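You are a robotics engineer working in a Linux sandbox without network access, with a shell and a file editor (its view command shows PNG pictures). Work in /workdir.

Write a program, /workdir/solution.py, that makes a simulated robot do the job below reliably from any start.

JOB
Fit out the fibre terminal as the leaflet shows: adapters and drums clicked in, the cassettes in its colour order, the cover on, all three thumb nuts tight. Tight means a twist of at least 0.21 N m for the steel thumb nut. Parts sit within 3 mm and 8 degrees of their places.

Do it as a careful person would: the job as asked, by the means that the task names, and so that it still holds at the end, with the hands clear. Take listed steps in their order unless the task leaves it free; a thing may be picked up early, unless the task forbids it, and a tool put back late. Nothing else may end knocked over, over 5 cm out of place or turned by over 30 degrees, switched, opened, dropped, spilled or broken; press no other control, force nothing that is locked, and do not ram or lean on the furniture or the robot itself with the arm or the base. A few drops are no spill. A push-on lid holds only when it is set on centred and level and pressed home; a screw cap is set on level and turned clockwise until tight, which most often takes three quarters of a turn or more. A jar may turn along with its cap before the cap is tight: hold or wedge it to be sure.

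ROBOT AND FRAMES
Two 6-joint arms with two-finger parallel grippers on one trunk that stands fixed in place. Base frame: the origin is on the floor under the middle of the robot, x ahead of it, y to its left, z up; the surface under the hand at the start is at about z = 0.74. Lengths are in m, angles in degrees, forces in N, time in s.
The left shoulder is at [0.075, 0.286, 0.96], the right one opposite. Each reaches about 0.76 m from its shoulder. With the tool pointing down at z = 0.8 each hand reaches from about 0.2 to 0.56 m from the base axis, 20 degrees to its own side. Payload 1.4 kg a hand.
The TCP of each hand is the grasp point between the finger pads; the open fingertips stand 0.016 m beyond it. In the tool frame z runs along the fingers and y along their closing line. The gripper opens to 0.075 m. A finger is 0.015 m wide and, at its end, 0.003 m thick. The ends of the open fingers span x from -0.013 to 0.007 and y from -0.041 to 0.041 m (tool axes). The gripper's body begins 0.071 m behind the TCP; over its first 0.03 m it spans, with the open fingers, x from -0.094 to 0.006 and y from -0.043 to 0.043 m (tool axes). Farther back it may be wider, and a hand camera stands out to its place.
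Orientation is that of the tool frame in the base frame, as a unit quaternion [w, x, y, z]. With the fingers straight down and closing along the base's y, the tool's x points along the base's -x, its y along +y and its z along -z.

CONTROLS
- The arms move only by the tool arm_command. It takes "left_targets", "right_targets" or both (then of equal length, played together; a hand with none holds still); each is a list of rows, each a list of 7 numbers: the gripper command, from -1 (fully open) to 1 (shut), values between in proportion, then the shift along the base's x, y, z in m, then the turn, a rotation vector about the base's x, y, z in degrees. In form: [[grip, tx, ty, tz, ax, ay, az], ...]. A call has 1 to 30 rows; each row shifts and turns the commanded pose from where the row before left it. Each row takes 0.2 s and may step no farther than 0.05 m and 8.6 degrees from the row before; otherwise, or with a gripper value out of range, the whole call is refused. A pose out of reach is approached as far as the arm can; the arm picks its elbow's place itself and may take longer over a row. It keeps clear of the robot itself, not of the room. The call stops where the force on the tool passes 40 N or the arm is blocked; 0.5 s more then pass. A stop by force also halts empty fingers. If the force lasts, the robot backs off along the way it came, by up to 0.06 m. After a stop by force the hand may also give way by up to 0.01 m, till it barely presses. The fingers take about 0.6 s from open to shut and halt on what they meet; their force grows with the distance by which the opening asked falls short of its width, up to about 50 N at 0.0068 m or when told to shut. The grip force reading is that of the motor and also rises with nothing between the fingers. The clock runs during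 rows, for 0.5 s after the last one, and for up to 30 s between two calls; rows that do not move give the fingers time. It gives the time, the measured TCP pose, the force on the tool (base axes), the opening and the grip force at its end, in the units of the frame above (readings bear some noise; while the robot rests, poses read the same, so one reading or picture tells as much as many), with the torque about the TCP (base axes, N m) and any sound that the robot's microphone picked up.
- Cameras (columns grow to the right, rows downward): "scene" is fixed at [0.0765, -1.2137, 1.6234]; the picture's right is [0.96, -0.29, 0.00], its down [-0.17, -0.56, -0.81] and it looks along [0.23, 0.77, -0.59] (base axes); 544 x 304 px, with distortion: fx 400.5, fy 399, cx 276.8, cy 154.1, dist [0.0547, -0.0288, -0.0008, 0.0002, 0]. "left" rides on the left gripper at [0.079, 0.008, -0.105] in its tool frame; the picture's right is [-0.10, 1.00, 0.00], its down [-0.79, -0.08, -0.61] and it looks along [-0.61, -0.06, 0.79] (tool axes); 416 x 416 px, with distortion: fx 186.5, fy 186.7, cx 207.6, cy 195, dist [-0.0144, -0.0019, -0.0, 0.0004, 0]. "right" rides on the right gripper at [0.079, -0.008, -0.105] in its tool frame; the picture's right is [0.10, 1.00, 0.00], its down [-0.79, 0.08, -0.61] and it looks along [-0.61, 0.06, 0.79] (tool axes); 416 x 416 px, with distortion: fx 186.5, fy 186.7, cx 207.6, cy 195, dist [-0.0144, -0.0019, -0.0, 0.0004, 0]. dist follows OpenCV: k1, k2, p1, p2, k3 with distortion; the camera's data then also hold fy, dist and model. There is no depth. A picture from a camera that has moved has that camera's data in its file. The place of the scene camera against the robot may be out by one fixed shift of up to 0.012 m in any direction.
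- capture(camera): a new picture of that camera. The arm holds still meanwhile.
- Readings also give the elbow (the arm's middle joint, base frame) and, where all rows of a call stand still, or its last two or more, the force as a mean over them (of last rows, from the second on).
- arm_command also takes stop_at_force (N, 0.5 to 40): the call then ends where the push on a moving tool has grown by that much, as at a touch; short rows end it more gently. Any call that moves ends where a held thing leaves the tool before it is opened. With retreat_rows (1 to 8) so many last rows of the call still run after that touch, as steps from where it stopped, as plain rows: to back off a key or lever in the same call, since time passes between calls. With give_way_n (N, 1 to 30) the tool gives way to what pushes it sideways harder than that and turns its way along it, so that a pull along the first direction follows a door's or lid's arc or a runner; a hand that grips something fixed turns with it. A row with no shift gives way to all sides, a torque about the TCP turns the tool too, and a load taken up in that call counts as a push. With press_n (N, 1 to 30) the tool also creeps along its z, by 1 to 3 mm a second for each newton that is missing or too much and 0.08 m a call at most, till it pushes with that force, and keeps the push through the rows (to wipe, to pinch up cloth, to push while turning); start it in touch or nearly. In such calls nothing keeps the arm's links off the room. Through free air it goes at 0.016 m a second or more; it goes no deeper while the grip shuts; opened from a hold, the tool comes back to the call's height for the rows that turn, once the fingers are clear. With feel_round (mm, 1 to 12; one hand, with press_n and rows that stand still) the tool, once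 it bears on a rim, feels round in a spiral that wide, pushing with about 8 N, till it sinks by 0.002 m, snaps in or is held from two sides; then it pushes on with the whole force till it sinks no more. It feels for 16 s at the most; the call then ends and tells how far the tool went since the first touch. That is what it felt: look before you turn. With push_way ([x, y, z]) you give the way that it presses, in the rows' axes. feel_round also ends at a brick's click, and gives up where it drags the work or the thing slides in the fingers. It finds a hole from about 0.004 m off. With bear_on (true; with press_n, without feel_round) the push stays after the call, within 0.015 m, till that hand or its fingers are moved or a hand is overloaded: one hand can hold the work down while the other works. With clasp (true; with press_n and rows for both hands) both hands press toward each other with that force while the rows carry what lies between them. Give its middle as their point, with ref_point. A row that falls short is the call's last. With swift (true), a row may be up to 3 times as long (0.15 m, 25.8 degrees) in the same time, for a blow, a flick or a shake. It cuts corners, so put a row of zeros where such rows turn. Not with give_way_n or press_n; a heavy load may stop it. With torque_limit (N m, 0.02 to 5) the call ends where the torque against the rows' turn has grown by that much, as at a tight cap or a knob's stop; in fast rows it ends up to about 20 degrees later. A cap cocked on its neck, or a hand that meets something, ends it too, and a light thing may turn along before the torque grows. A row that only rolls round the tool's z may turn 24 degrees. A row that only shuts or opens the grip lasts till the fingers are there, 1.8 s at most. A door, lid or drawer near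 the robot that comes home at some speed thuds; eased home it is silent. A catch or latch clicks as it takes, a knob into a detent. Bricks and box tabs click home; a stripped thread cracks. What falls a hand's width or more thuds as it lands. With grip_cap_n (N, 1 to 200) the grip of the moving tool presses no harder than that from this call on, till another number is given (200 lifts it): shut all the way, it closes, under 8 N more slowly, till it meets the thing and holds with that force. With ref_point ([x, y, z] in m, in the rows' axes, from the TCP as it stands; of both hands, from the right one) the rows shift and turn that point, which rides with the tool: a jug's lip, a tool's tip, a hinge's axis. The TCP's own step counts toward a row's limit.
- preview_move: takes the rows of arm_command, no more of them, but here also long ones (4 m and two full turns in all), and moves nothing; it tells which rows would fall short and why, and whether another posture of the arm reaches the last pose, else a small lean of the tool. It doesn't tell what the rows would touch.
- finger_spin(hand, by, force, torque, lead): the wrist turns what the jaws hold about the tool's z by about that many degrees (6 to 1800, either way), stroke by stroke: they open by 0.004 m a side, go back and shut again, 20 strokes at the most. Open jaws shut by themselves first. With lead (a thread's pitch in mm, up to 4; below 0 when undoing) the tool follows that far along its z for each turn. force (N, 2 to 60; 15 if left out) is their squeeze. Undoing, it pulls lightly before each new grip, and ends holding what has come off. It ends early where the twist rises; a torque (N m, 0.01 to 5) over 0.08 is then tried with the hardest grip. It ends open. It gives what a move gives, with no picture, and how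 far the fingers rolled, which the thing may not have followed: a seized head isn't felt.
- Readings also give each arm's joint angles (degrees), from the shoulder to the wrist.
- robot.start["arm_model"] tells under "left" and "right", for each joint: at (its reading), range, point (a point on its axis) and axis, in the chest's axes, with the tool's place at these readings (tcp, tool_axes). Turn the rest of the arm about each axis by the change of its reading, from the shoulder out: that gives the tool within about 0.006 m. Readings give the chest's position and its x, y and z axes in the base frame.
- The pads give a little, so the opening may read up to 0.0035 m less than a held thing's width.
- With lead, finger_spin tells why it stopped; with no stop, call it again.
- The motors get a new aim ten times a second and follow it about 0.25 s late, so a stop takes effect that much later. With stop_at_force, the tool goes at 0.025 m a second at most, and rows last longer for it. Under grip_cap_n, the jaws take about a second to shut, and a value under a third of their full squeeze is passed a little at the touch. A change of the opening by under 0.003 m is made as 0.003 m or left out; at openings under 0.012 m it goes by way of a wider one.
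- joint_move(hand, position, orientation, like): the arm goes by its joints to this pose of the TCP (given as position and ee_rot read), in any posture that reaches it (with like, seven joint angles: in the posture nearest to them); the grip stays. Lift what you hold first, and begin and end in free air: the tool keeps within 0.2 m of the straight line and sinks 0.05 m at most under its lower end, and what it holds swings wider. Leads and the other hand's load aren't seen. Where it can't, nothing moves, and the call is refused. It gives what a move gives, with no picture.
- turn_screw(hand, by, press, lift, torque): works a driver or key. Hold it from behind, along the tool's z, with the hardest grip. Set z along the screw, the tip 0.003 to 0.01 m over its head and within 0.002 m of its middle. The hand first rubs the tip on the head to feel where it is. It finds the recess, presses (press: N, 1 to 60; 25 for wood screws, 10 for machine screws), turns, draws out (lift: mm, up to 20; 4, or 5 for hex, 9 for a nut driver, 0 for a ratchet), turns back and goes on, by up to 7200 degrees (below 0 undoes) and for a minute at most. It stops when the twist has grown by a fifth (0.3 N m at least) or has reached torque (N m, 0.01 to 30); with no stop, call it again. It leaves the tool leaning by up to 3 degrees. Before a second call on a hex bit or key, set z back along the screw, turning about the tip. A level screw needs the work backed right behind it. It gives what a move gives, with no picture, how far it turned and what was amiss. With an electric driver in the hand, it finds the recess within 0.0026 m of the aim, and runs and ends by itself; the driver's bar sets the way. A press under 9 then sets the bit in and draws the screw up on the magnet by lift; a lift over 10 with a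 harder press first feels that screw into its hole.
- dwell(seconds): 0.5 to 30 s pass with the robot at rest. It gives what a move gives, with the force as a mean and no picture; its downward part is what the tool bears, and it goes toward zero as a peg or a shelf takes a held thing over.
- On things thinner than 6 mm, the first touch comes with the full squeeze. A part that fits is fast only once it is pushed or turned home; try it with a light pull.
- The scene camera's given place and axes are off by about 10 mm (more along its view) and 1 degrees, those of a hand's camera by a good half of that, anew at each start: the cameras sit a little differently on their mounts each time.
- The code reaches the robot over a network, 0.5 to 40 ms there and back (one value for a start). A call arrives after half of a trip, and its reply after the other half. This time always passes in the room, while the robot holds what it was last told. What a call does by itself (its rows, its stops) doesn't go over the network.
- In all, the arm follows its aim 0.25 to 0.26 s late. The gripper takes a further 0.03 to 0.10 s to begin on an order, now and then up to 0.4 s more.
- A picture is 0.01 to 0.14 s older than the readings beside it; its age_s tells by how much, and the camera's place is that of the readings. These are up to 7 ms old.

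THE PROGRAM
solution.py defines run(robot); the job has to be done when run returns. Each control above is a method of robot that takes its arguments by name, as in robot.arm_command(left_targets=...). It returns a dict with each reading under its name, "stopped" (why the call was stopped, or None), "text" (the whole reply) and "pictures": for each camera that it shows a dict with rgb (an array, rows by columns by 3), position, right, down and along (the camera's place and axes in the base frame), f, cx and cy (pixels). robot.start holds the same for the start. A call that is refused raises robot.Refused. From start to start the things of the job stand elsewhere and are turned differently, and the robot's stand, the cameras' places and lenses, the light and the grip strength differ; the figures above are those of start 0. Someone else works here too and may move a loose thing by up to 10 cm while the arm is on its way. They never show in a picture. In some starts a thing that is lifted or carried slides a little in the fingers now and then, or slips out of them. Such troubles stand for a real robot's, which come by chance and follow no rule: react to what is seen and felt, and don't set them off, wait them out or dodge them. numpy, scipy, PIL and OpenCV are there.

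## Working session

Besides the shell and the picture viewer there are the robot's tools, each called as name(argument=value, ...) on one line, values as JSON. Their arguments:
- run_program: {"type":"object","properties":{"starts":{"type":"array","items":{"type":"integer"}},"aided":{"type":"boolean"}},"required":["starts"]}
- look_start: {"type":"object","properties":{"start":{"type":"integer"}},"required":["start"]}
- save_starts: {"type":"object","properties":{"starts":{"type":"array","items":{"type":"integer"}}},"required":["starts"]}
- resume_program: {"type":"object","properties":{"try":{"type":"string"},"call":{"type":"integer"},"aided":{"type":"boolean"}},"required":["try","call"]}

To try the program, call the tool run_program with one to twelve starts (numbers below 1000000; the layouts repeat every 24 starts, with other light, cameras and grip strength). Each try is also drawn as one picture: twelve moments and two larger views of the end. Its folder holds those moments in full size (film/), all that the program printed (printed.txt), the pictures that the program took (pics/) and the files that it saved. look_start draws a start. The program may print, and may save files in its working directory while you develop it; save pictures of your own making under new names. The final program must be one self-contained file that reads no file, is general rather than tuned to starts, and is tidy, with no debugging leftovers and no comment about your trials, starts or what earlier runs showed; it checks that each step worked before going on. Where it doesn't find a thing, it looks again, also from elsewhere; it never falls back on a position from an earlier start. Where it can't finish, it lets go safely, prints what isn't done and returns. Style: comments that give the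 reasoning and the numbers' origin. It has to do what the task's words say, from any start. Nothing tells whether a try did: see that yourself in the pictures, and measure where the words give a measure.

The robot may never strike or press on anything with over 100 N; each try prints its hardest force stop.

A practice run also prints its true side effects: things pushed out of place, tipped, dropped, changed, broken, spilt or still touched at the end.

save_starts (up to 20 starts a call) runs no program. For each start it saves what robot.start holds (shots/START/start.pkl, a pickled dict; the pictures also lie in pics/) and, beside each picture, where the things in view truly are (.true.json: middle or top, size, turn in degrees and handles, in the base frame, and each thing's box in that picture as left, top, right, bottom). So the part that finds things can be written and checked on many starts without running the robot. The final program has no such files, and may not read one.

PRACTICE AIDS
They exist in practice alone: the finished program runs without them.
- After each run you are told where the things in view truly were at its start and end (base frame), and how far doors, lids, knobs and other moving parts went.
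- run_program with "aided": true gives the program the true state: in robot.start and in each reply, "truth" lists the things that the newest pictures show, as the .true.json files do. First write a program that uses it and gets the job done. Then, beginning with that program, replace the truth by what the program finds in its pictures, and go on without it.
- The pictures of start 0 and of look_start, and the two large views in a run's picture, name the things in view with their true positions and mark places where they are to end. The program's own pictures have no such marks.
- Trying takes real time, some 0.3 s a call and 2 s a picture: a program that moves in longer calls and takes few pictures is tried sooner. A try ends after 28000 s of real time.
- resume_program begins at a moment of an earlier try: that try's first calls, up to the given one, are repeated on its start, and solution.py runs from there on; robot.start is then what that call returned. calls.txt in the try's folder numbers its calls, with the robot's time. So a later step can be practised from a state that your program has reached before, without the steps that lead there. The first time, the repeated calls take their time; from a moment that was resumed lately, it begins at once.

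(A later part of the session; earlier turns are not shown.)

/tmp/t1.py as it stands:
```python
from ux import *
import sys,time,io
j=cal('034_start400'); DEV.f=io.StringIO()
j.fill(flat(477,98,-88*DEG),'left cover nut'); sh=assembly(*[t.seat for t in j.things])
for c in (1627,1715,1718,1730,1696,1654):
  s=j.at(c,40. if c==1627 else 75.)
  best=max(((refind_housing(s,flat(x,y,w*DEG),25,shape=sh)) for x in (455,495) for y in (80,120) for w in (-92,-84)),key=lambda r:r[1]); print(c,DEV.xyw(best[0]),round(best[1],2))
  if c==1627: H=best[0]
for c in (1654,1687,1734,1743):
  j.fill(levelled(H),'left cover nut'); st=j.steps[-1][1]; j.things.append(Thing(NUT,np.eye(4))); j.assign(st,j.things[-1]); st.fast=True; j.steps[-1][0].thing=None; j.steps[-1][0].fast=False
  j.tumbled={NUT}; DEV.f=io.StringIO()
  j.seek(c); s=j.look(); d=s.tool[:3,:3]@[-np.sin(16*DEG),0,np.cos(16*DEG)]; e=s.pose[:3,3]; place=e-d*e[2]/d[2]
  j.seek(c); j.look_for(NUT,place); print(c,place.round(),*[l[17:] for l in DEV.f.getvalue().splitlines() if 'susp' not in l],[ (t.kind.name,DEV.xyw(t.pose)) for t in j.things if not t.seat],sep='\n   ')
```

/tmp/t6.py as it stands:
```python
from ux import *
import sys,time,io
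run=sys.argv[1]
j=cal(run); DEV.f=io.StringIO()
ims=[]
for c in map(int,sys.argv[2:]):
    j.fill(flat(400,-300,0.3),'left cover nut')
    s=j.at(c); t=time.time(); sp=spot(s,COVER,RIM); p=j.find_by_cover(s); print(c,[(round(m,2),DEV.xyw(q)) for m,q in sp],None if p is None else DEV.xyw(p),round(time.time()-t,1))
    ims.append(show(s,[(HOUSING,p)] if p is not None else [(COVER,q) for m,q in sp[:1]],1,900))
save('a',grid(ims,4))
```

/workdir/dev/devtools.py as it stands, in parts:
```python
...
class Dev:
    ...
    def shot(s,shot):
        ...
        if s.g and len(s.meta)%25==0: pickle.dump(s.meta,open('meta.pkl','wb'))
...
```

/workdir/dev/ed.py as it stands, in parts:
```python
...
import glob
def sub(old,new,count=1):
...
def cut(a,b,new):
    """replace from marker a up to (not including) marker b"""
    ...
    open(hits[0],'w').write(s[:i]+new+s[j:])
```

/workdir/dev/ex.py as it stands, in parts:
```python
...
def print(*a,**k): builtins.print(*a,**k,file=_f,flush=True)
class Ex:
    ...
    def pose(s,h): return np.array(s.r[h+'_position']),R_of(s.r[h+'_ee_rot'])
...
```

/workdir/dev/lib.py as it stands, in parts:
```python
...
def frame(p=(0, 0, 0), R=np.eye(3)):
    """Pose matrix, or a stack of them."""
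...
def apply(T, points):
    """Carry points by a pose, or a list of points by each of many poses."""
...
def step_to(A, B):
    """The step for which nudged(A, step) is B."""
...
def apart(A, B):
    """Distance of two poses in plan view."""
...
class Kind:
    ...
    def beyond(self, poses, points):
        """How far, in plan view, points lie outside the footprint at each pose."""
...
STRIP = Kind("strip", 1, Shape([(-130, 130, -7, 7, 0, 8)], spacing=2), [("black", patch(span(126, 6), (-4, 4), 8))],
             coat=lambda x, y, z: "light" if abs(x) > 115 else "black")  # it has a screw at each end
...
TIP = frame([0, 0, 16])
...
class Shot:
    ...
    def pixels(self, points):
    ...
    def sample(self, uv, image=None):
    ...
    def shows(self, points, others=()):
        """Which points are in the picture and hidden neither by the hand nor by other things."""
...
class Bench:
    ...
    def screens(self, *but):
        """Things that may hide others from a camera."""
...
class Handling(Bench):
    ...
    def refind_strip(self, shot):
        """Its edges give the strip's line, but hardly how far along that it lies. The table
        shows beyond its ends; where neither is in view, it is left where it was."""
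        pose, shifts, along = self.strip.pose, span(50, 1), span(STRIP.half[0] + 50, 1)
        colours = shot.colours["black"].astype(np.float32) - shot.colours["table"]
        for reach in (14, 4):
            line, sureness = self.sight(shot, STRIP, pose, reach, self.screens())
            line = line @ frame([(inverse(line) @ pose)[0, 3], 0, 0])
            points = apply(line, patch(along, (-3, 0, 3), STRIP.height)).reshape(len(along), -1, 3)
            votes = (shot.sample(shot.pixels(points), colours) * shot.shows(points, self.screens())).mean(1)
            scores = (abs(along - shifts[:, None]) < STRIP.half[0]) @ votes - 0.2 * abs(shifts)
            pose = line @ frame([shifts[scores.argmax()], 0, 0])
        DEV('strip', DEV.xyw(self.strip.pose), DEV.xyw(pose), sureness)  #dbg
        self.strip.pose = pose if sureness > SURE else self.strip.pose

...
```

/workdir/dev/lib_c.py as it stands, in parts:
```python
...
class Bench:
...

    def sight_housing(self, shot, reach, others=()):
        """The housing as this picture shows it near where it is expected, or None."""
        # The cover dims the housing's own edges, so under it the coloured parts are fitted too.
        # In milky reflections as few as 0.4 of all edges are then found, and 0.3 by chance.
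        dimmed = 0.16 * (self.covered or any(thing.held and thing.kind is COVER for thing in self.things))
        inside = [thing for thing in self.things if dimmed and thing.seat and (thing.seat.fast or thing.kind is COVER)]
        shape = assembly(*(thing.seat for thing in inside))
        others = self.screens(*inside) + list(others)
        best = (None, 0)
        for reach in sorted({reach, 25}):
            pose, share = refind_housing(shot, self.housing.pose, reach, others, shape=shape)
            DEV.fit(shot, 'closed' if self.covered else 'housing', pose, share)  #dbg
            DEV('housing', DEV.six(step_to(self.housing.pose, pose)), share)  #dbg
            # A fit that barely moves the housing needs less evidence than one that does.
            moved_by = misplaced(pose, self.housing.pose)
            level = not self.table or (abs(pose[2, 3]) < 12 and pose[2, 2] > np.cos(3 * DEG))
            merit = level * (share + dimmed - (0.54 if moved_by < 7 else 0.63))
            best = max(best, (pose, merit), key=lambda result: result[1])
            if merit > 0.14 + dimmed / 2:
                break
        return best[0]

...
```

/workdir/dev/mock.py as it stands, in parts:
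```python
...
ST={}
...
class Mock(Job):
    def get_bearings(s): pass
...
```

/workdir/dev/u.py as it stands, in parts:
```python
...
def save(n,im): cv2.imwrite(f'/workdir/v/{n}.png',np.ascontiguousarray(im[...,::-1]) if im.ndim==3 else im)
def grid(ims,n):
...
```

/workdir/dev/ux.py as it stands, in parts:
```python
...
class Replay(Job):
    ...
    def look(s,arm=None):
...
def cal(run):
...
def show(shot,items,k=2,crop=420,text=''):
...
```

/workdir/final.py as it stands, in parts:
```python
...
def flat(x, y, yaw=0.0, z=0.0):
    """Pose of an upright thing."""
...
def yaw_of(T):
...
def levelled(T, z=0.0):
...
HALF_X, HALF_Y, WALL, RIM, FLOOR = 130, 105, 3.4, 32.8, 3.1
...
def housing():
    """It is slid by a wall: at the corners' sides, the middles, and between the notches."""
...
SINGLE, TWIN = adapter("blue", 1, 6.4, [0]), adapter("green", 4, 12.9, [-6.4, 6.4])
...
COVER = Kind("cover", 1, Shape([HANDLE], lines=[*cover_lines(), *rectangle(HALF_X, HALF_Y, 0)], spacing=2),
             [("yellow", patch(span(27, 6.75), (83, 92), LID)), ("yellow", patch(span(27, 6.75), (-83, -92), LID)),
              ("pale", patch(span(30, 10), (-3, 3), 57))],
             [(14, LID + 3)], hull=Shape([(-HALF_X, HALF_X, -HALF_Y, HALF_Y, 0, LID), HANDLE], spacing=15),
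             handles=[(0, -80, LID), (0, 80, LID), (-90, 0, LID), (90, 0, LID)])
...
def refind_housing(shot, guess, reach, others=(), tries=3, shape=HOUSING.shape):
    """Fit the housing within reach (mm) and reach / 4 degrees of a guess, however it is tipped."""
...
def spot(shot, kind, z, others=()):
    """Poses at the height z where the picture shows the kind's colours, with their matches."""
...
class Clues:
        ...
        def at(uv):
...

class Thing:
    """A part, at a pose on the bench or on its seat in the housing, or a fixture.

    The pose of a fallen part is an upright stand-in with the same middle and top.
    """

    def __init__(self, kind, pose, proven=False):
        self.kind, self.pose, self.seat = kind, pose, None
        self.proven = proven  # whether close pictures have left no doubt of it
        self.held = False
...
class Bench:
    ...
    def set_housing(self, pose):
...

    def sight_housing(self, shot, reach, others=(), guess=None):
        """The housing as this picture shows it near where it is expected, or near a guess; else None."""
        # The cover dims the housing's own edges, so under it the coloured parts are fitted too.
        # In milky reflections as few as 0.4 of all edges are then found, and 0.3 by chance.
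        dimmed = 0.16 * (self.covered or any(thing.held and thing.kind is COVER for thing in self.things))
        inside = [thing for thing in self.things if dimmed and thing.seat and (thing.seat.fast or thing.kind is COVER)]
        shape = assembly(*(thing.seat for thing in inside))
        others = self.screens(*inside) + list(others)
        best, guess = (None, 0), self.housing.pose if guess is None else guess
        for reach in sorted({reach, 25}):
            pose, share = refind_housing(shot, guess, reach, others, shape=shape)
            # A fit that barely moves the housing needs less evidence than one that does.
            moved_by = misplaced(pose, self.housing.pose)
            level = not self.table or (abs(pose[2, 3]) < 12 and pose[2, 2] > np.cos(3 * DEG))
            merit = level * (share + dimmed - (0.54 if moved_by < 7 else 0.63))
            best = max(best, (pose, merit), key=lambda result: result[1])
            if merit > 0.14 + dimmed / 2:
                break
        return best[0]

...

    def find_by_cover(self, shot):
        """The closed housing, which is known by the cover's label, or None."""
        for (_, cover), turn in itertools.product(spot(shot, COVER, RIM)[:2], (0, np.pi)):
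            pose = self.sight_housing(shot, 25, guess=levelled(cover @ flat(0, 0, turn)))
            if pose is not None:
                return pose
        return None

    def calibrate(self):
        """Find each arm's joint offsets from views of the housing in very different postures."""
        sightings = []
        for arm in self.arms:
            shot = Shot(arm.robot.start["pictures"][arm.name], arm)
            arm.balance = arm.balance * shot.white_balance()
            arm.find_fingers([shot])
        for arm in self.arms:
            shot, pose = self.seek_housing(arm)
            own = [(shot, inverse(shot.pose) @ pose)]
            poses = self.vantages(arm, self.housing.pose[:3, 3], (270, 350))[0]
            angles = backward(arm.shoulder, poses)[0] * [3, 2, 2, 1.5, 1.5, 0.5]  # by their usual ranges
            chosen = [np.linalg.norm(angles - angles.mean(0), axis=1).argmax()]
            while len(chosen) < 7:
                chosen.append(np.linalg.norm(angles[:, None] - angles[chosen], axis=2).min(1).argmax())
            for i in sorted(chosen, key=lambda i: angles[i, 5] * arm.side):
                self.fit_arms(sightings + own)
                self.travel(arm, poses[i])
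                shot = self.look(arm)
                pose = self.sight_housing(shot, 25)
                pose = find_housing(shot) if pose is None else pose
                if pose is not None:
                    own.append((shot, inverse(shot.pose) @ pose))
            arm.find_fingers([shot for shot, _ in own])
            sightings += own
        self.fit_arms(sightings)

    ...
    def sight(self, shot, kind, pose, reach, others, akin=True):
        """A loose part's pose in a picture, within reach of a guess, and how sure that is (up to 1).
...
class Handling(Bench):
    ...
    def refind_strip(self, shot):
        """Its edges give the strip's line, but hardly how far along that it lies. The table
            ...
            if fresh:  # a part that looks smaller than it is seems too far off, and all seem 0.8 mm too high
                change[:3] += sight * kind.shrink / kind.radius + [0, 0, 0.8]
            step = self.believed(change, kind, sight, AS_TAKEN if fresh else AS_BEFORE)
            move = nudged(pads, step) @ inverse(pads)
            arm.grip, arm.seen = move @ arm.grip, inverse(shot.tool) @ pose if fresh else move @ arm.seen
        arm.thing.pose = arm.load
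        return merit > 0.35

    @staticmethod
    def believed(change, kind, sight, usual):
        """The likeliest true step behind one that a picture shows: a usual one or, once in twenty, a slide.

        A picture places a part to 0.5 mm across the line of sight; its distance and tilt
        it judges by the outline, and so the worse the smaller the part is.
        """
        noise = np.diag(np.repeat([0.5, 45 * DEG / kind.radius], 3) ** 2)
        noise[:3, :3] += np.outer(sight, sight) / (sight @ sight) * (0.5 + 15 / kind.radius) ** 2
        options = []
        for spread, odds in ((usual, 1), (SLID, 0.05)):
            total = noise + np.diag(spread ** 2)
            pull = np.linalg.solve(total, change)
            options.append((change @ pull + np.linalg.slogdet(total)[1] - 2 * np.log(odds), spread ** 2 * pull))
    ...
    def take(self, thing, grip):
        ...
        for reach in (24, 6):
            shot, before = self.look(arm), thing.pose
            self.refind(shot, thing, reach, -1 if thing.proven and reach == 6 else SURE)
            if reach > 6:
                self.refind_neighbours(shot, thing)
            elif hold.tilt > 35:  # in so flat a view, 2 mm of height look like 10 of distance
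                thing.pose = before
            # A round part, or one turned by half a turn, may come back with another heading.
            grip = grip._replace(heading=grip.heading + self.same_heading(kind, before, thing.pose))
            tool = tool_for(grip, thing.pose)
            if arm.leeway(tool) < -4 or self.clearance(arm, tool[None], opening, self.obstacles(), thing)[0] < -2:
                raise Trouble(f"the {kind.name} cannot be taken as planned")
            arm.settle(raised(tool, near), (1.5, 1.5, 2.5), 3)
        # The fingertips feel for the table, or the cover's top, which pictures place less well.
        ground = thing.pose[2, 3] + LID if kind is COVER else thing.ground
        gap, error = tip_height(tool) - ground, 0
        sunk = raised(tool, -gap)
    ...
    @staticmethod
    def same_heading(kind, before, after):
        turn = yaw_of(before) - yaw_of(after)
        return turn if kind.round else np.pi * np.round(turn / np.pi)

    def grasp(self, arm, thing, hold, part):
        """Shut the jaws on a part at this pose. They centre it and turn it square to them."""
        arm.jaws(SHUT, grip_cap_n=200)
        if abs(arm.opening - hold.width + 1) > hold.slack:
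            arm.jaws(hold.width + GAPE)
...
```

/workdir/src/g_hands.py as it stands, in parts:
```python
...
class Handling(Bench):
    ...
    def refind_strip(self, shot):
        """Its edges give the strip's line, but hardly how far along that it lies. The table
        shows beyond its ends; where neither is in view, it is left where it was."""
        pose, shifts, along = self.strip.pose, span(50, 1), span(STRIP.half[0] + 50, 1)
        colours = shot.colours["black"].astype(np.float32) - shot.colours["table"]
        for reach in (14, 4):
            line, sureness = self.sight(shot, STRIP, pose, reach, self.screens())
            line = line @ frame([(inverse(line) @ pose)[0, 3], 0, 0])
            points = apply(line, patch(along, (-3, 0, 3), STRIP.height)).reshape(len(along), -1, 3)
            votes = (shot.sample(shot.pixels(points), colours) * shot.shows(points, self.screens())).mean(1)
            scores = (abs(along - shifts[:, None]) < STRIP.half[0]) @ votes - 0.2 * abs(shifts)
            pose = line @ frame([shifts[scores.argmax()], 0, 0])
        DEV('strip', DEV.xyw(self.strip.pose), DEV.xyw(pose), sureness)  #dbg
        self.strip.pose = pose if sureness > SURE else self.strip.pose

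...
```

View /workdir/v/a.png

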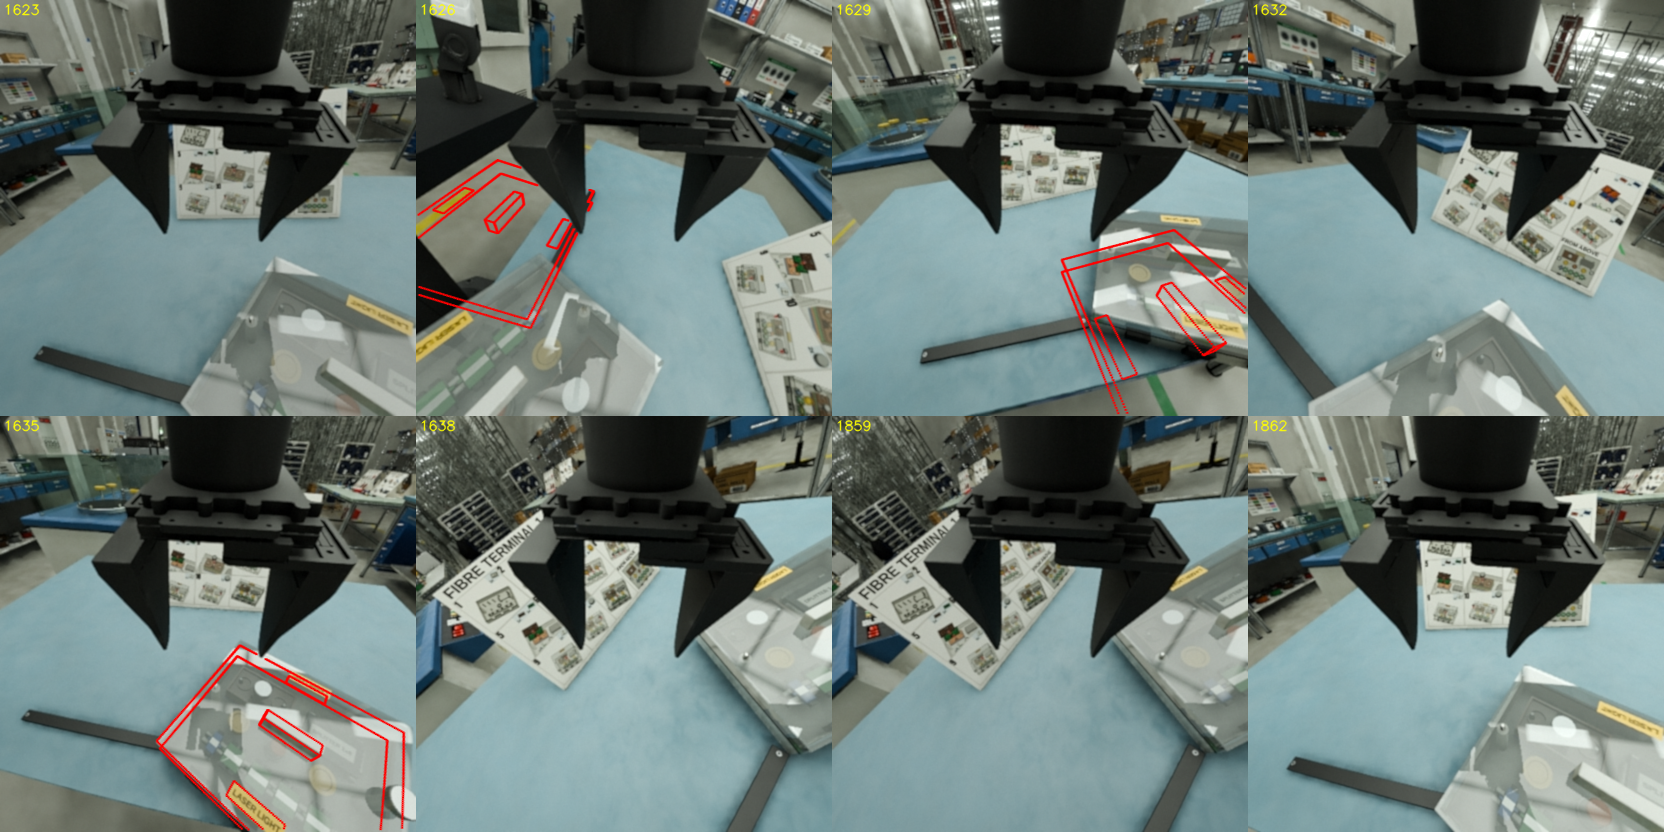

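```bash
cd /workdir/dev; export OMP_NUM_THREADS=1; sed -i 's/DEV.f=io.StringIO()/DEV.f=sys.stdout/' /tmp/t6.py;  PYTHONPATH=.:$PYTHONPATH python /tmp/t6.py 034_start396 1635;  sed -i 's/DEV.f=sys.stdout/DEV.f=io.StringIO()/' /tmp/t6.py; PYTHONPATH=.:$PYTHONPATH python /tmp/t6.py 034_start400 1654 1657 1660 1696 1699 1715 1718 1730;  grep capture ../runs/034_start407/calls.txt | tail -60 | awk '{printf "%s ", $1}'
```

```text
[2222s c1635 p-1] housing [ 42.2 113.9  -4.1  -1.6   1.3  41.8] 0.28
[2222s c1635 p-1] housing [  45.2  127.6    5.9    1.3    1.2 -134.8] 0.33
1635 [(np.float64(0.92), array([ 396, -162,   60,   33,    0]))] None 4.5
1654 [] None 0.6
1657 [] None 0.5
1660 [] None 0.1
1696 [] None 0.6
1699 [] None 0.7
1715 [(np.float64(1.0), array([477,  93, -87,  33,   0]))] [477  98 -88  -1   1] 3.0
1718 [] None 1.0
1730 [(np.float64(0.37), array([868, 469,  40,  33,   0]))] None 3.7
2276 2279 2282 2285 2288 2292 2295 2299 2302 2305 2315 2318 2322 2325 2328 2331 2334 2337 2340 2343 2346 2349 2352 2355 2358 2361 2364 2368 2371 2374 2377 2380 2383 2386 2389 2392 2395 2399 2402 2406 2409 2412 2415 2419 2422 2425 2429 2432 2435 2438 2441 2444 2447 2450 2454 2457 2460 2463 2466 2469 
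```

View /workdir/v/a.png

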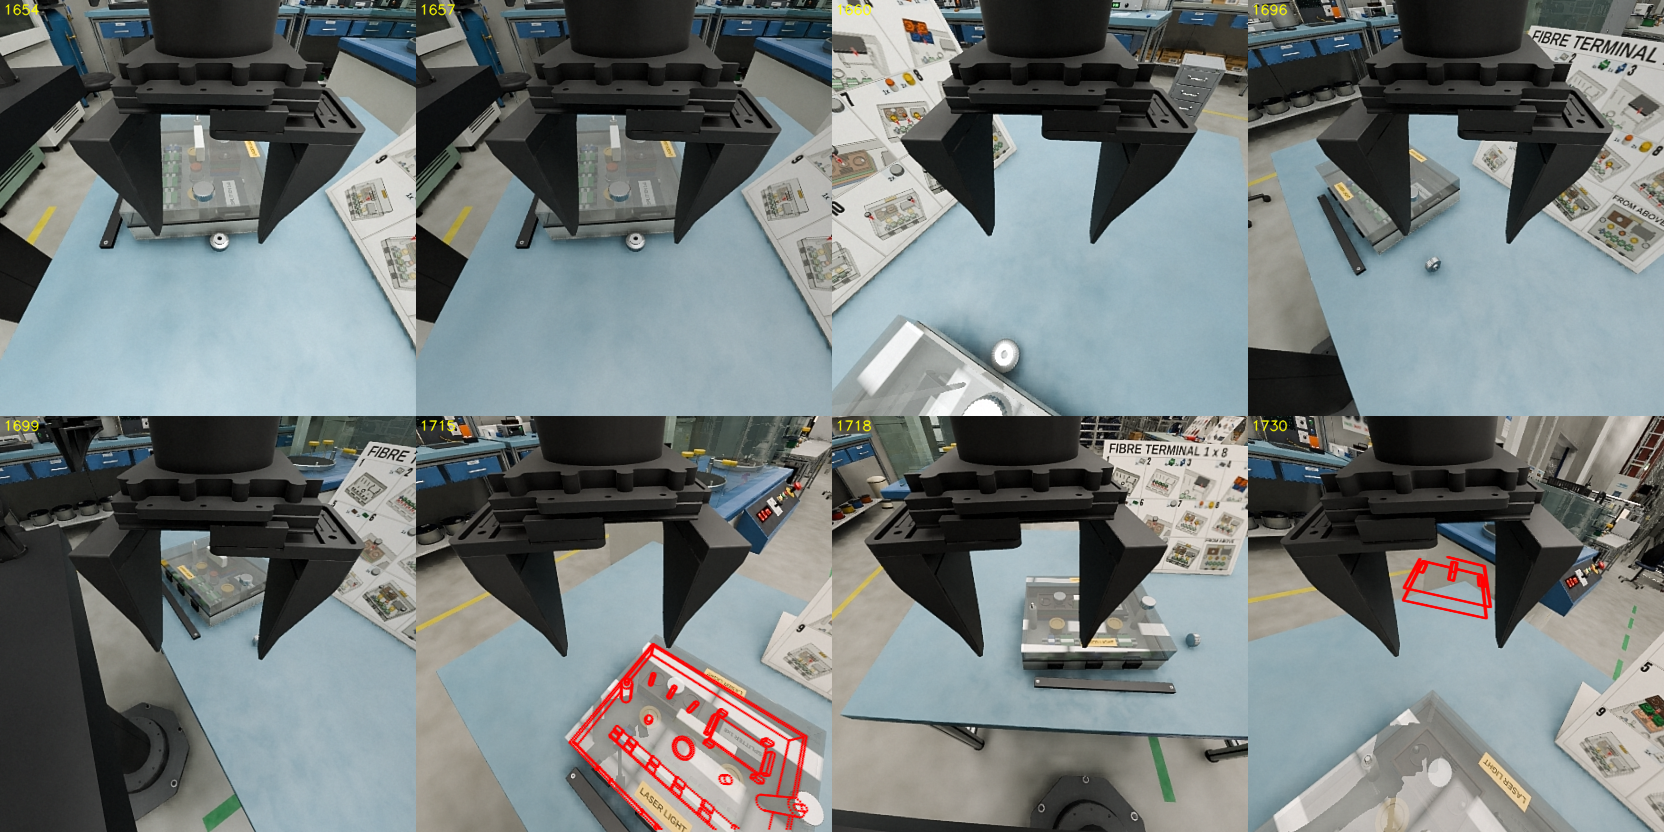

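```bash
cd /workdir; export OMP_NUM_THREADS=1; grep -n "^def levelled" -A5 src/a_base.py; grep -n "same_heading" src/*.py; cat > /tmp/e.py <<'EOF'
from ed import *
sub('''    def sight_housing(self, shot, reach, others=(), guess=None):
        """The housing as this picture shows it near where it is expected, or near a guess; else None."""
''','''    def sight_housing(self, shot, reach, others=()):
        """The housing as this picture shows it near where it is expected, or None."""
''')
sub('''refind_housing(shot, guess, reach, others, shape=shape)''','''refind_housing(shot, self.housing.pose, reach, others, shape=shape)''')
sub('''        best, guess = (None, 0), self.housing.pose if guess is None else guess
''','''        best = (None, 0)
''')
cut('''    def find_by_cover(self''','''    def calibrate(self''','''    def find_by_cover(self, shot):
        """The closed housing's pose, or None. The cover's labels at least tell where to look next."""
        match, cover = (spot(shot, COVER, RIM) or [(0, None)])[0]
        if match < 0.8:
            return None
        self.set_housing(levelled(cover @ flat(0, 0, same_heading(COVER, self.housing.pose, cover))))
        return self.sight_housing(shot, 25)

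''')
sub('''    @staticmethod
    def same_heading(kind, before, after):
        turn = yaw_of(before) - yaw_of(after)
        return turn if kind.round else np.pi * np.round(turn / np.pi)

''','')
sub('self.same_heading(','same_heading(',0)
sub('''class Thing:
''','''def same_heading(kind, before, after):
    """The turn that leaves a part's looks as they are, and brings its heading nearest to the one before."""
    turn = yaw_of(before) - yaw_of(after)
    return turn if kind.round else np.pi * np.round(turn / np.pi)


class Thing:
''')
EOF
cd dev; PYTHONPATH=.:$PYTHONPATH python /tmp/e.py; ../build; cd ..; grep -n "same_heading" src/*.py; python dev/lint.py final.py | grep -v 'unused local'; cd dev; cat > /tmp/t3.py <<'EOF'
from ux import *
import sys,time,io
j=cal('034_start403'); DEV.f=sys.stdout
for c in (92,136,177,217,260,264,287,291):
    s=j.at(c,52.)
    if c==177: j.things=[t for t in j.things if t.kind not in (SINGLE,TWIN) or t.pose[1,3]>120]
    if c==260: j.things=[t for t in j.things if t.kind not in (SINGLE,TWIN) or t.pose[1,3]>300]
    j.refind_strip(s)
    if c>=260: print('   ',[ (DEV.xyw(p),round(su,2)) for p,su in [j.sight(s,TWIN,j.things[[t.kind for t in j.things].index(TWIN)].pose,24,[])]])
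EOF
PYTHONPATH=.:$PYTHONPATH python /tmp/t3.py; PYTHONPATH=.:$PYTHONPATH python /tmp/t6.py 034_start400 1715 1730; PYTHONPATH=.:$PYTHONPATH python /tmp/t1.py
```

```text
75:def levelled(T, z=0.0):
76-    return flat(T[0, 3], T[1, 3], yaw_of(T), z)
77-
78-
79-def inverse(T):
80-    R = np.swapaxes(T[..., :3, :3], -1, -2)
src/g_hands.py:185:            grip = grip._replace(heading=grip.heading + self.same_heading(kind, before, thing.pose))
src/g_hands.py:221:    def same_heading(kind, before, after):
src/g_hands.py:562:        after = thing.pose @ flat(0, 0, self.same_heading(thing.kind, before, thing.pose))
src/f_bench.py:15:def same_heading(kind, before, after):
src/f_bench.py:237:        self.set_housing(levelled(cover @ flat(0, 0, same_heading(COVER, self.housing.pose, cover))))
src/g_hands.py:185:            grip = grip._replace(heading=grip.heading + same_heading(kind, before, thing.pose))
src/g_hands.py:557:        after = thing.pose @ flat(0, 0, same_heading(thing.kind, before, thing.pose))
unused globals []
unused attrs []
unknown attrs []
3091 lines; longest 120 over 120: 0 False
[156s c92 p-1] strip [336 214  89   0   0] [338 214  89   0   0] 0.56
[208s c136 p-1] strip [336 214  89   0   0] [340 214  89   0   0] 0.72
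[256s c177 p-1] strip [340 214  89   0   0] [342 230  83   0   0] 0.42
[300s c217 p-1] strip [340 214  89   0   0] [339 193  90   0   0] 0.47
[352s c260 p-1] strip [340 214  89   0   0] [334 192  90   0   0] 0.8
    [(array([327, 328, -76,   0,   0]), np.float64(1.03))]
[361s c264 p-1] strip [334 192  90   0   0] [333 192  90   0   0] 0.65
    [(array([326, 328, -76,   0,   0]), np.float64(1.02))]
[412s c287 p-1] strip [333 192  90   0   0] [338 192  90   0   0] 0.6
    [(array([328, 320, -80,   6,   3]), np.float64(0.76))]
[420s c291 p-1] strip [338 192  90   0   0] [337 192  90   0   0] 0.2
    [(array([328, 318, -80,   6,   6]), np.float64(0.77))]
1715 [(np.float64(1.0), array([477,  93, -87,  33,   0]))] None 2.8
1730 [(np.float64(0.37), array([868, 469,  40,  33,   0]))] None 0.7
1627 [479  97 -88   1   1] 0.67
1715 [477  98 -88  -1   1] 0.57
1718 [477  98 -89  -1   1] 0.68
1730 [481  97 -89  -2   1] 0.63
1696 [477  95 -88  -1   1] 0.85
1654 [479  98 -88  -1   1] 0.77
1654
   [ 496. -122.    0.]
    housing [-1.2  0.4 -0.8 -0.2  0.5  0.2] 0.79
    INSPECT left cover nut [ 0.  0. -1.  0.  0.  0.] 0.0
    housing [-0.1  0.  -0.9 -0.2  0.5 -0. ] 0.78
    INSPECT left cover nut [ 0.  0. -1.  0.  0.  0.] 0.0
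    housing [ 2.2  0.9 22.1 -3.1  4.   0.4] 0.64
    housing [ 2.2  0.9 22.1 -3.1  4.   0.4] 0.64
    housing [ 0.1 -0.  -0.8 -0.2  0.5  0. ] 0.79
    housing [-0.1 -0.  -0.8 -0.2  0.6  0.1] 0.78
    rate 0.85
    lie thumb nut [502 -50 -45  19 178] [0.7, 0.73, 0.67]
   [('thumb nut', array([502, -50, -45,   3,   0]))]
1687
   [ 443. -129.    0.]
    housing [-0.2 -2.8 -2.  -0.3 -0.4  0.2] 0.76
    INSPECT left cover nut [-0.  0. -1.  0.  0.  0.] 0.0
    housing [ 0.9  1.6  2.3  0.2  1.2 -0.1] 0.73
    INSPECT left cover nut [ 0. -0. -1.  0.  0.  0.] 0.0
    housing [ 0.8  0.2 -3.3  0.1 -0.2  0.1] 0.67
    INSPECT left cover nut [-0. -0. -1.  0.  0.  0.] 0.0
    housing [-1.7 -1.8 -2.  -0.3 -0.4  0. ] 0.76
    housing [-0.8 -0.1  2.3  0.2  1.2 -0.1] 0.73
    rate 0.82
    lie thumb nut [ 438 -136  -38   17   94] [0.78, 0.66, 0.67]
   [('thumb nut', array([ 438, -128,  -38,   15,    0]))]
1734
   [ 442. -129.    0.]
    housing [ 0.1 -2.5 -1.8 -0.4 -0.1  0.1] 0.77
    INSPECT left cover nut [-0.  0. -1.  0.  0.  0.] 0.0
    housing [0.9 0.9 1.2 0.  0.6 0. ] 0.79
    INSPECT left cover nut [ 0. -0. -1.  0.  0.  0.] 0.0
    housing [ 0.4  1.5 -4.6  0.2 -0.3  0. ] 0.65
    INSPECT left cover nut [-0. -0. -1.  0.  0.  0.] 0.0
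    housing [-1.2 -2.4 -1.7 -0.4 -0.  -0. ] 0.76
    housing [-0.4 -1.5  1.1  0.   0.6 -0. ] 0.78
    rate 0.73
    lie thumb nut [ 439 -136 -130   15   95] [0.85, 0.64, 0.66]
   [('thumb nut', array([ 440, -129, -130,   13,    0]))]
1743
   [ 455. -108.    0.]
    housing [-0.  -2.4 -0.7 -0.3 -0.2  0. ] 0.76
    INSPECT left cover nut [-0.  0. -1.  0.  0.  0.] 0.0
    housing [ 0.8  0.8  2.1 -0.2  0.8  0.3] 0.7
    INSPECT left cover nut [ 0.  0. -1.  0.  0.  0.] 0.0
    housing [-0.7  0.2 -1.4 -0.   0.8 -0. ] 0.6
    housing [-0.7  0.2 -1.4 -0.   0.8 -0. ] 0.6
    INSPECT left cover nut [ 0.  0. -1.  0.  0.  0.] 0.0
    housing [-0.2 -0.9 -0.9 -0.3 -0.2 -0.2] 0.76
    housing [ 0.8 -0.2  2.  -0.2  0.6  0. ] 0.7
    rate 0.83
    lie thumb nut [ 439 -134  -23   18   91] [0.85, 0.75, 0.74]
   [('thumb nut', array([ 439, -127,  -23,   16,    0]))]
```

```bash
cd /workdir; export OMP_NUM_THREADS=1; sed -i 's/for reach in (14, 4):/for reach in (14, 6):/' src/g_hands.py; ./build; cd dev; PYTHONPATH=.:$PYTHONPATH python /tmp/t3.py; cat mk.py | head -40; ls ../runs | tail -40
```

```text
[156s c92 p-1] strip [336 214  89   0   0] [338 214  89   0   0] 0.56
[208s c136 p-1] strip [336 214  89   0   0] [340 214  89   0   0] 0.72
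[256s c177 p-1] strip [340 214  89   0   0] [339 193  90   0   0] 0.58
[300s c217 p-1] strip [339 193  90   0   0] [339 193  90   0   0] 0.78
[352s c260 p-1] strip [339 193  90   0   0] [334 192  90   0   0] 0.8
    [(array([327, 328, -76,   0,   0]), np.float64(1.03))]
[361s c264 p-1] strip [334 192  90   0   0] [333 192  90   0   0] 0.65
    [(array([326, 328, -76,   0,   0]), np.float64(1.02))]
[412s c287 p-1] strip [333 192  90   0   0] [338 192  90   0   0] 0.59
    [(array([328, 320, -80,   6,   3]), np.float64(0.76))]
[420s c291 p-1] strip [338 192  90   0   0] [333 192  90   0   0] 0.58
    [(array([329, 316, -81,   8,   0]), np.float64(0.65))]
"mock on logged first scenes: python mk.py [o] 026_start335 ..."
from sc import *; import re,io,time,rv,lib,traceback
def one(run,off):
    L=open(f'/workdir/runs/{run}/log.txt').read(); nxt=int(re.search(r'p(\d+)\] PLAN',L).group(1))+1
    j=load(run,nxt); rv._c.clear()
    if run.endswith('335'): next(t for t in j.things if t.kind is GROMMET and apart(t.pose,flat(529,-177))<30).pose=flat(724,138,-117*DEG)
    for a in j.arms:
        a.offsets=a.offsets.copy()
        if off is not None: a.offsets[3]=off*DEG
    DEV.f=None if 'v' in sys.argv else io.StringIO(); t=time.time(); msgs=[]; lib.print=lambda *a: msgs.append(str(a[-1])); DEV.crash=lambda: (print(traceback.format_exc()),sys.exit())
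    j.work(); print(run[-3:],int(run[-3:])%24,off,f'{time.time()-t:.0f}s',len(j.acts),' '.join(j.acts)[:int(os.environ.get('W',200))],j.worst,[s.name for s in sum(j.open_steps(),[])][:1],set(msgs) or '',flush=True)
for r in sys.argv[1:]:
    if '_' in r: one(os.path.basename(r),6 if 'o' in sys.argv else -5 if 'n' in sys.argv else None)
030_start362
030_start363
030_start364
030_start366
030_start369
030_start370
030_start372
030_start374
030_start378
030_start379
030_start380
030_start383
031_start362
031_start363
031_start380
032_start384
032_start385
032_start386
032_start387
032_start388
032_start389
032_start390
032_start391
032_start392
032_start393
032_start394
032_start395
033_start387
034_start396
034_start397
034_start398
034_start399
034_start400
034_start401
034_start402
034_start403
034_start404
034_start405
034_start406
034_start407
```

```bash
cd /workdir/dev; export OMP_NUM_THREADS=1; export PYTHONPATH=.:$PYTHONPATH; (timeout 520 python mock.py 0 3 6 9 12 15 18 22 > /tmp/m1.txt 2>&1 &) ; cat > /tmp/t7.py <<'EOF'
from ux import *
import sys,time,io,re
ims=[]
for n in sys.argv[1:]:
    j=cal('034_start'+n); DEV.f=io.StringIO(); s0=j.strip.pose; out=[]; last=None
    for k in range(30):
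        j.open=52.; s=j.look(); tip=apply(s.tool,TIP[:3,3])
        if 45<tip[2]<85 and STRIP.beyond(j.strip.pose,tip)<25:
            near=min((t for t in j.things if t.kind in (SINGLE,TWIN)),key=lambda t:apart(t.pose,frame(tip)),default=None)
            if near is None: break
            j.refind_strip(s); out.append(step_to(s0,j.strip.pose)[[0,1,5]]*[1,1,57.3]); last=show(s,[(STRIP,j.strip.pose)],1,900,n)
        elif tip[2]<45 and STRIP.beyond(j.strip.pose,tip)<25 and j.things:
            near=[t for t in j.things if t.kind in (SINGLE,TWIN) and apart(t.pose,frame(tip))<20]
            for t in near: j.things.remove(t)
    print(n,DEV.xyw(s0),[tuple(map(int,np.round(o))) for o in out],flush=True)
    if last is not None: ims.append(last)
save('a',grid(ims,4))
EOF
timeout 560 python /tmp/t7.py 396 397 398 399 400 401 402 404 405 406 407; cat /tmp/m1.txt
```

```text
396 [387 124  89   0   0] [(0, 0, 0), (0, 0, 0), (10, -4, -2)]
diverged 0
397 [444 181  89   0   0] [(6, -10, 0), (8, -10, 0), (12, -9, 1)]
diverged 7
398 [351 124  89   0   0] [(8, -3, -1), (8, -3, -1), (10, -4, -1), (10, -4, -1)]
diverged 4
399 [333  85  89   0   0] [(0, 0, 0), (-4, -6, 0), (-7, -5, 0)]
400 [333  76  87   0   0] [(0, 0, 0), (2, -9, 2), (2, -9, 2), (2, -10, 2), (2, -10, 2), (2, -10, 2), (2, -10, 2)]
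diverged 7
401 [387  31  89   0   0] [(0, -5, -1), (0, -5, -1), (-2, -5, -1), (-2, -5, -1)]
diverged 8
402 [282  43  89   0   0] [(0, 0, 0), (0, 0, 0), (0, 0, 0), (-5, -5, 2), (-5, -5, 2)]
404 [303 133  87   0   0] [(0, -5, 2), (0, -5, 2), (0, -7, 2), (1, -5, 2), (1, -5, 2), (15, -4, 2)]
diverged 2
405 [333  88  89   0   0] [(0, 0, 0), (1, -9, 0), (1, -9, 0), (1, -8, 1), (1, -8, 1), (1, -8, 1), (1, -9, 1)]
406 [303  49  86   0   0] [(0, 0, 0), (0, 0, 0), (0, 0, 0), (0, 0, 0), (-20, -10, 3), (-20, -10, 3)]
407 [432 241  93   0   0] [(0, 0, 0), (0, -1, -1), (0, -1, -1), (-1, -4, -2), (-1, -4, -2)]
0 6s s:spspl s:orcas s:grcas s:brcas s:drdru (6.2, 'stack nut', 16) [] 
3 16s s:spspl r:orcas r:blcas r:blcas s:orcas r:brcas H51/0 (6.8, 'splitter', 28) [] 
Traceback (most recent call last):
  File "/workdir/dev/mock.py", line 32, in <module>
    j=setup(st); DEV.f=None if v else io.StringIO(); t=time.time(); msgs=[]; lib.print=lambda *a: msgs.append(str(a[-1])); DEV.crash=lambda: (print(traceback.format_exc()),sys.exit())
  File "/workdir/dev/mock.py", line 23, in setup
    d=ST[st]; j=Mock(Rb); j.acts=[]; j.worst=(0,'',0); j.housing.pose=d['H']; j.table=d['table']; j.strip=Thing(STRIP,d['strip']); j.leaflet=Thing(LEAFLET,d['leaflet']); j.fixtures+=[j.strip,j.leaflet]
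      ~~^^^^
KeyError: 6
```

View /workdir/v/a.png

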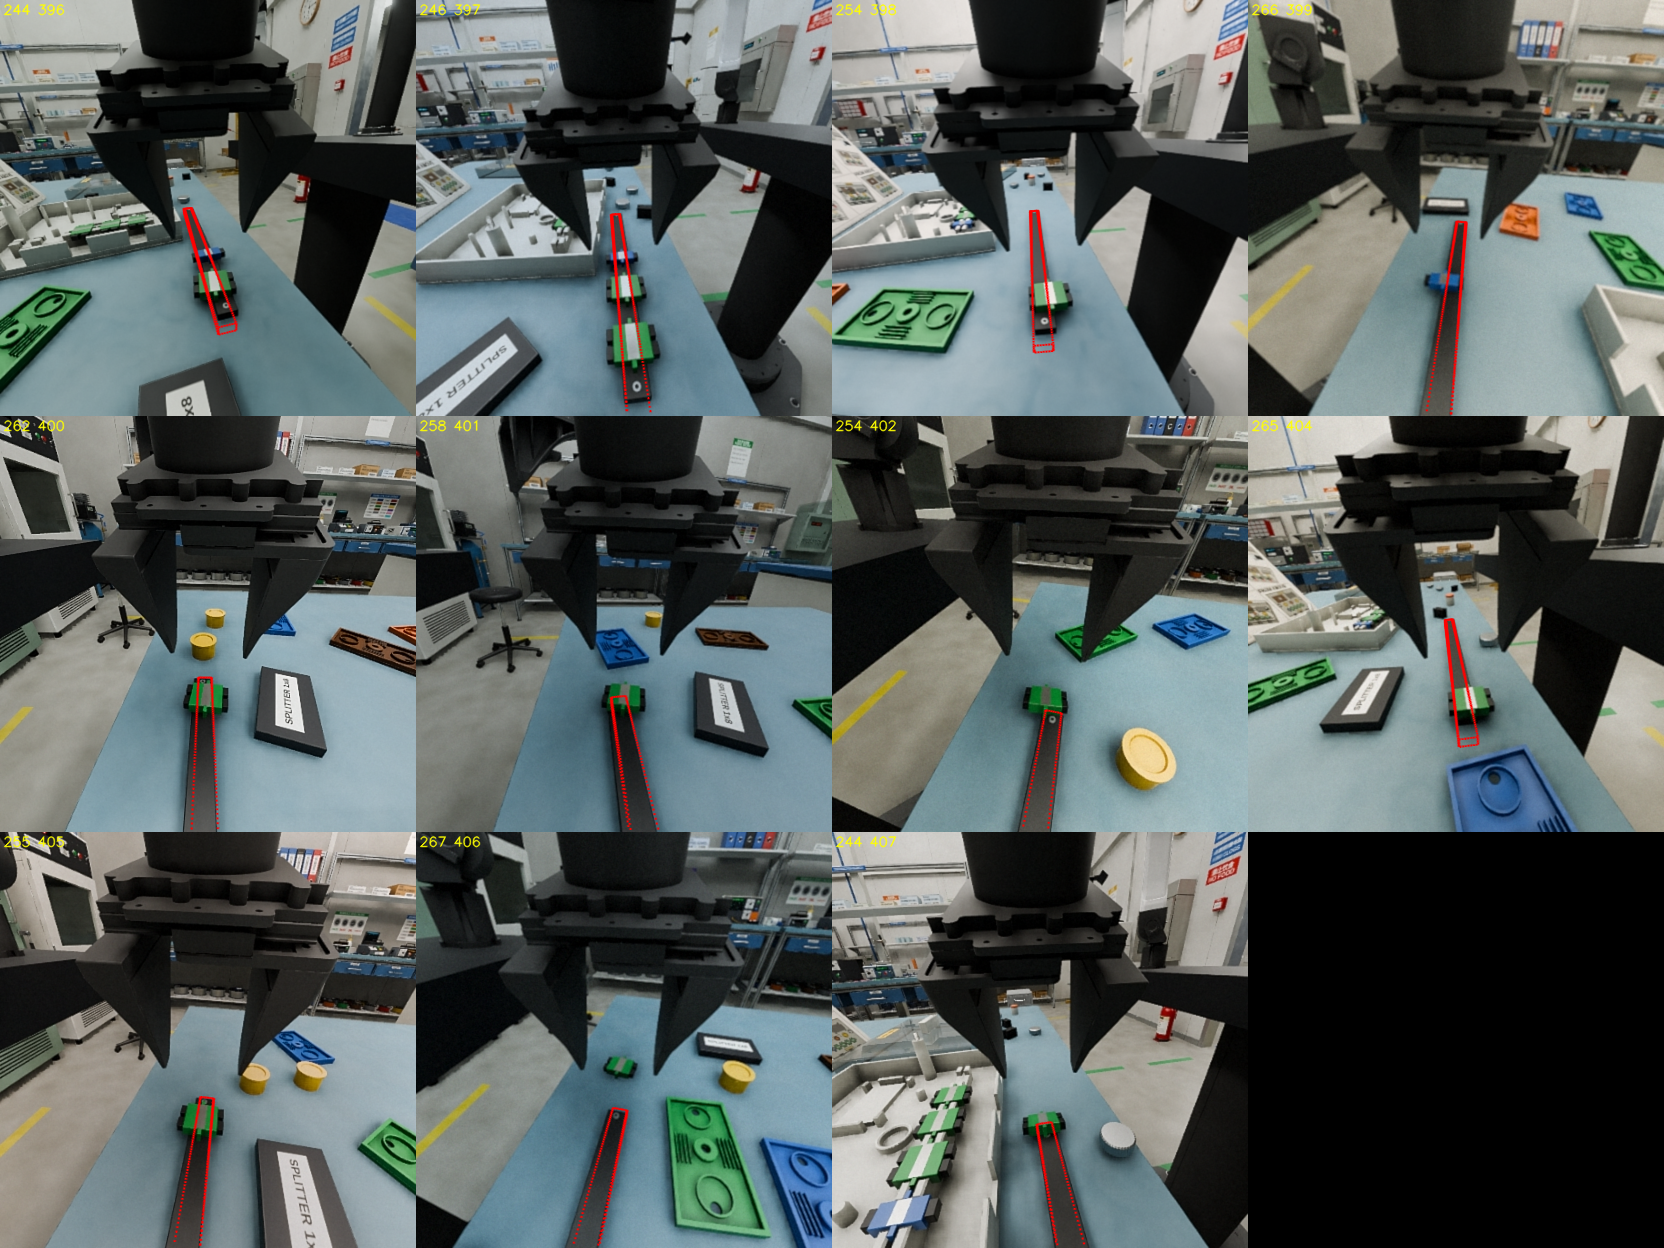

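```bash
cd /workdir/dev; export OMP_NUM_THREADS=1; export PYTHONPATH=.:$PYTHONPATH; cat > /tmp/e.py <<'EOF'
from ed import *
sub('''        shows beyond its ends; where neither is in view, it is left where it was."""''','''        shows beyond its ends, the steeper view counting more; without an end in view it stays."""''')
sub('''            votes = (shot.sample(shot.pixels(points), colours) * shot.shows(points, self.screens())).mean(1)
            scores = (abs(along - shifts[:, None]) < STRIP.half[0]) @ votes - 0.2 * abs(shifts)
''','''            steep = shot.pose[2, 3] ** 2 / ((points - shot.pose[:3, 3]) ** 2).sum(-1)
            votes = shot.sample(shot.pixels(points), colours) * shot.shows(points, self.screens()) * steep
            scores = (abs(along - shifts[:, None]) < STRIP.half[0]) @ votes.mean(1) - 0.1 * abs(shifts)
''')
EOF
python /tmp/e.py; ../build; python -c "
from mock import *
print(sorted(ST))" 2>&1 | tail -1; (timeout 520 python mock.py 12 13 14 15 16 17 18 19 20 22 23 > /tmp/m1.txt 2>&1 &) ; python /tmp/t3.py | grep strip; cat > /tmp/t8.py <<'EOF'
from ux import *
import sys,io
j=Replay('034_start398'); DEV.f=io.StringIO(); j.get_bearings(); print(*[l for l in DEV.f.getvalue().splitlines() if 'DIVER' in l],sep='\n')
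EOF
python /tmp/t8.py; timeout 560 python /tmp/t7.py 396 397 398 399 400 401 402 404 405 406 407; cat /tmp/m1.txt
```

```text
[0, 1, 2, 3, 4, 5, 7, 8, 9, 12, 13, 14, 15, 16, 17, 18, 19, 20, 22, 23]
[156s c92 p-1] strip [336 214  89   0   0] [338 214  89   0   0] 0.56
[208s c136 p-1] strip [336 214  89   0   0] [340 214  89   0   0] 0.72
[256s c177 p-1] strip [340 214  89   0   0] [339 194  90   0   0] 0.52
[300s c217 p-1] strip [340 214  89   0   0] [339 193  90   0   0] 0.77
[352s c260 p-1] strip [339 193  90   0   0] [334 193  90   0   0] 0.8
[361s c264 p-1] strip [334 193  90   0   0] [333 193  90   0   0] 0.65
[412s c287 p-1] strip [333 193  90   0   0] [331 193  86   0   0] 0.4
[420s c291 p-1] strip [333 193  90   0   0] [337 193  90   0   0] 0.55
[54s c36 p-1] DIVERGED right [391 -50 123 182 141] [455  29 123 226 164]
[58s c39 p-1] DIVERGED right [495  -4 153 157 163] [486 -74 154 126 140]
[62s c42 p-1] DIVERGED right [ 446 -106  154  183  140] [435  14 -86 132 148]
[68s c45 p-1] DIVERGED right [419  16 -86 122 140] [405 -86 -56 177 140]
[71s c48 p-1] DIVERGED right [407 -83 -56 176 140] [488 -87 -54 210 156]
[75s c51 p-1] DIVERGED right [490 -39 -54 147 156] [ 465 -136  -50  172  140]
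[114s c86 p-1] DIVERGED left [ 563  371 -171  185  157] [565 424 159 184 156]
396 [387 124  89   0   0] [(0, 0, 0), (0, 0, 0), (9, -3, -1)]
397 [444 181  89   0   0] [(6, -10, 0), (8, -10, 0), (8, -10, 0)]
398 [351 124  89   0   0] [(8, -3, -1), (8, -3, -1), (-2, -4, -1), (7, -4, -1)]
399 [333  85  89   0   0] [(0, 0, 0), (-4, -6, 0), (-6, -5, 0)]
400 [333  76  87   0   0] [(-7, -16, -3), (3, -9, 2), (3, -9, 2), (5, -10, 2), (5, -10, 2), (5, -10, 2), (5, -10, 2)]
401 [387  31  89   0   0] [(0, -5, -1), (0, -5, -1), (-2, -5, -1), (-2, -5, -1)]
402 [282  43  89   0   0] [(0, 0, 0), (0, 0, 0), (0, 0, 0), (-5, -5, 2), (-5, -5, 2)]
404 [303 133  87   0   0] [(0, -5, 2), (0, -5, 2), (0, -7, 2), (0, -5, 2), (0, -5, 2), (13, -4, 2)]
405 [333  88  89   0   0] [(0, 0, 0), (2, -9, 0), (2, -9, 0), (0, -8, 0), (0, -8, 0), (0, -8, 0), (1, -9, 1)]
406 [303  49  86   0   0] [(0, 0, 0), (0, 0, 0), (0, 0, 0), (0, 0, 0), (-20, -10, 3), (-20, -10, 3)]
407 [432 241  93   0   0] [(0, 0, 0), (0, -1, -1), (0, -1, -1), (-1, -4, -2), (-1, -4, -2)]
12 20s r:orcas r:orcas s:orcas s:grcas s:blada H101/0 r:brcas r:brcas H60/80 H38/10 s:cacap s:drdru s:grgro s:grgro s:thnut r:cocov H160/-10 s:thnut (5.6, 'brown cassette', 35) [] 
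13 20s s:grada s:grada H52/10 s:grada s:thnut H43/-40 s:spspl r:blcas H26/50 H20/70 H26/10 r:orcas r:brcas s:cacap H62/-90 H262/20 s:cocov s:thnut s:thnut (6.0, 'right cover nut', 16) [] 
14 11s H52/-10 s:spspl r:brcas s:thnut s:thnut (5.9, 'stack nut', 16) [] 
15 13s H62/80 s:spspl s:brcas s:drdru H62/-50 s:thnut (4.9, 'stack nut', 16) [] 
16 12s s:blcas r:orcas s:orcas r:grcas s:grcas s:brcas H43/0 s:drdru r:thnut (6.0, 'left cover nut', 16) [] 
17 17s s:thnut H38/0 s:blcas r:orcas r:grcas r:orcas s:drdru r:drdru s:drdru s:grgro H82/-70 H38/-10 r:cocov s:thnut r:cocov s:thnut (6.0, 'orange cassette', 35) [] 
18 7s s:grada s:grcas r:brcas s:drdru s:thnut s:thnut (5.8, 'orange cassette', 28) [] 
19 12s s:thnut H48/0 r:orcas s:brcas (3.6, 'orange cassette', 22) [] 
```

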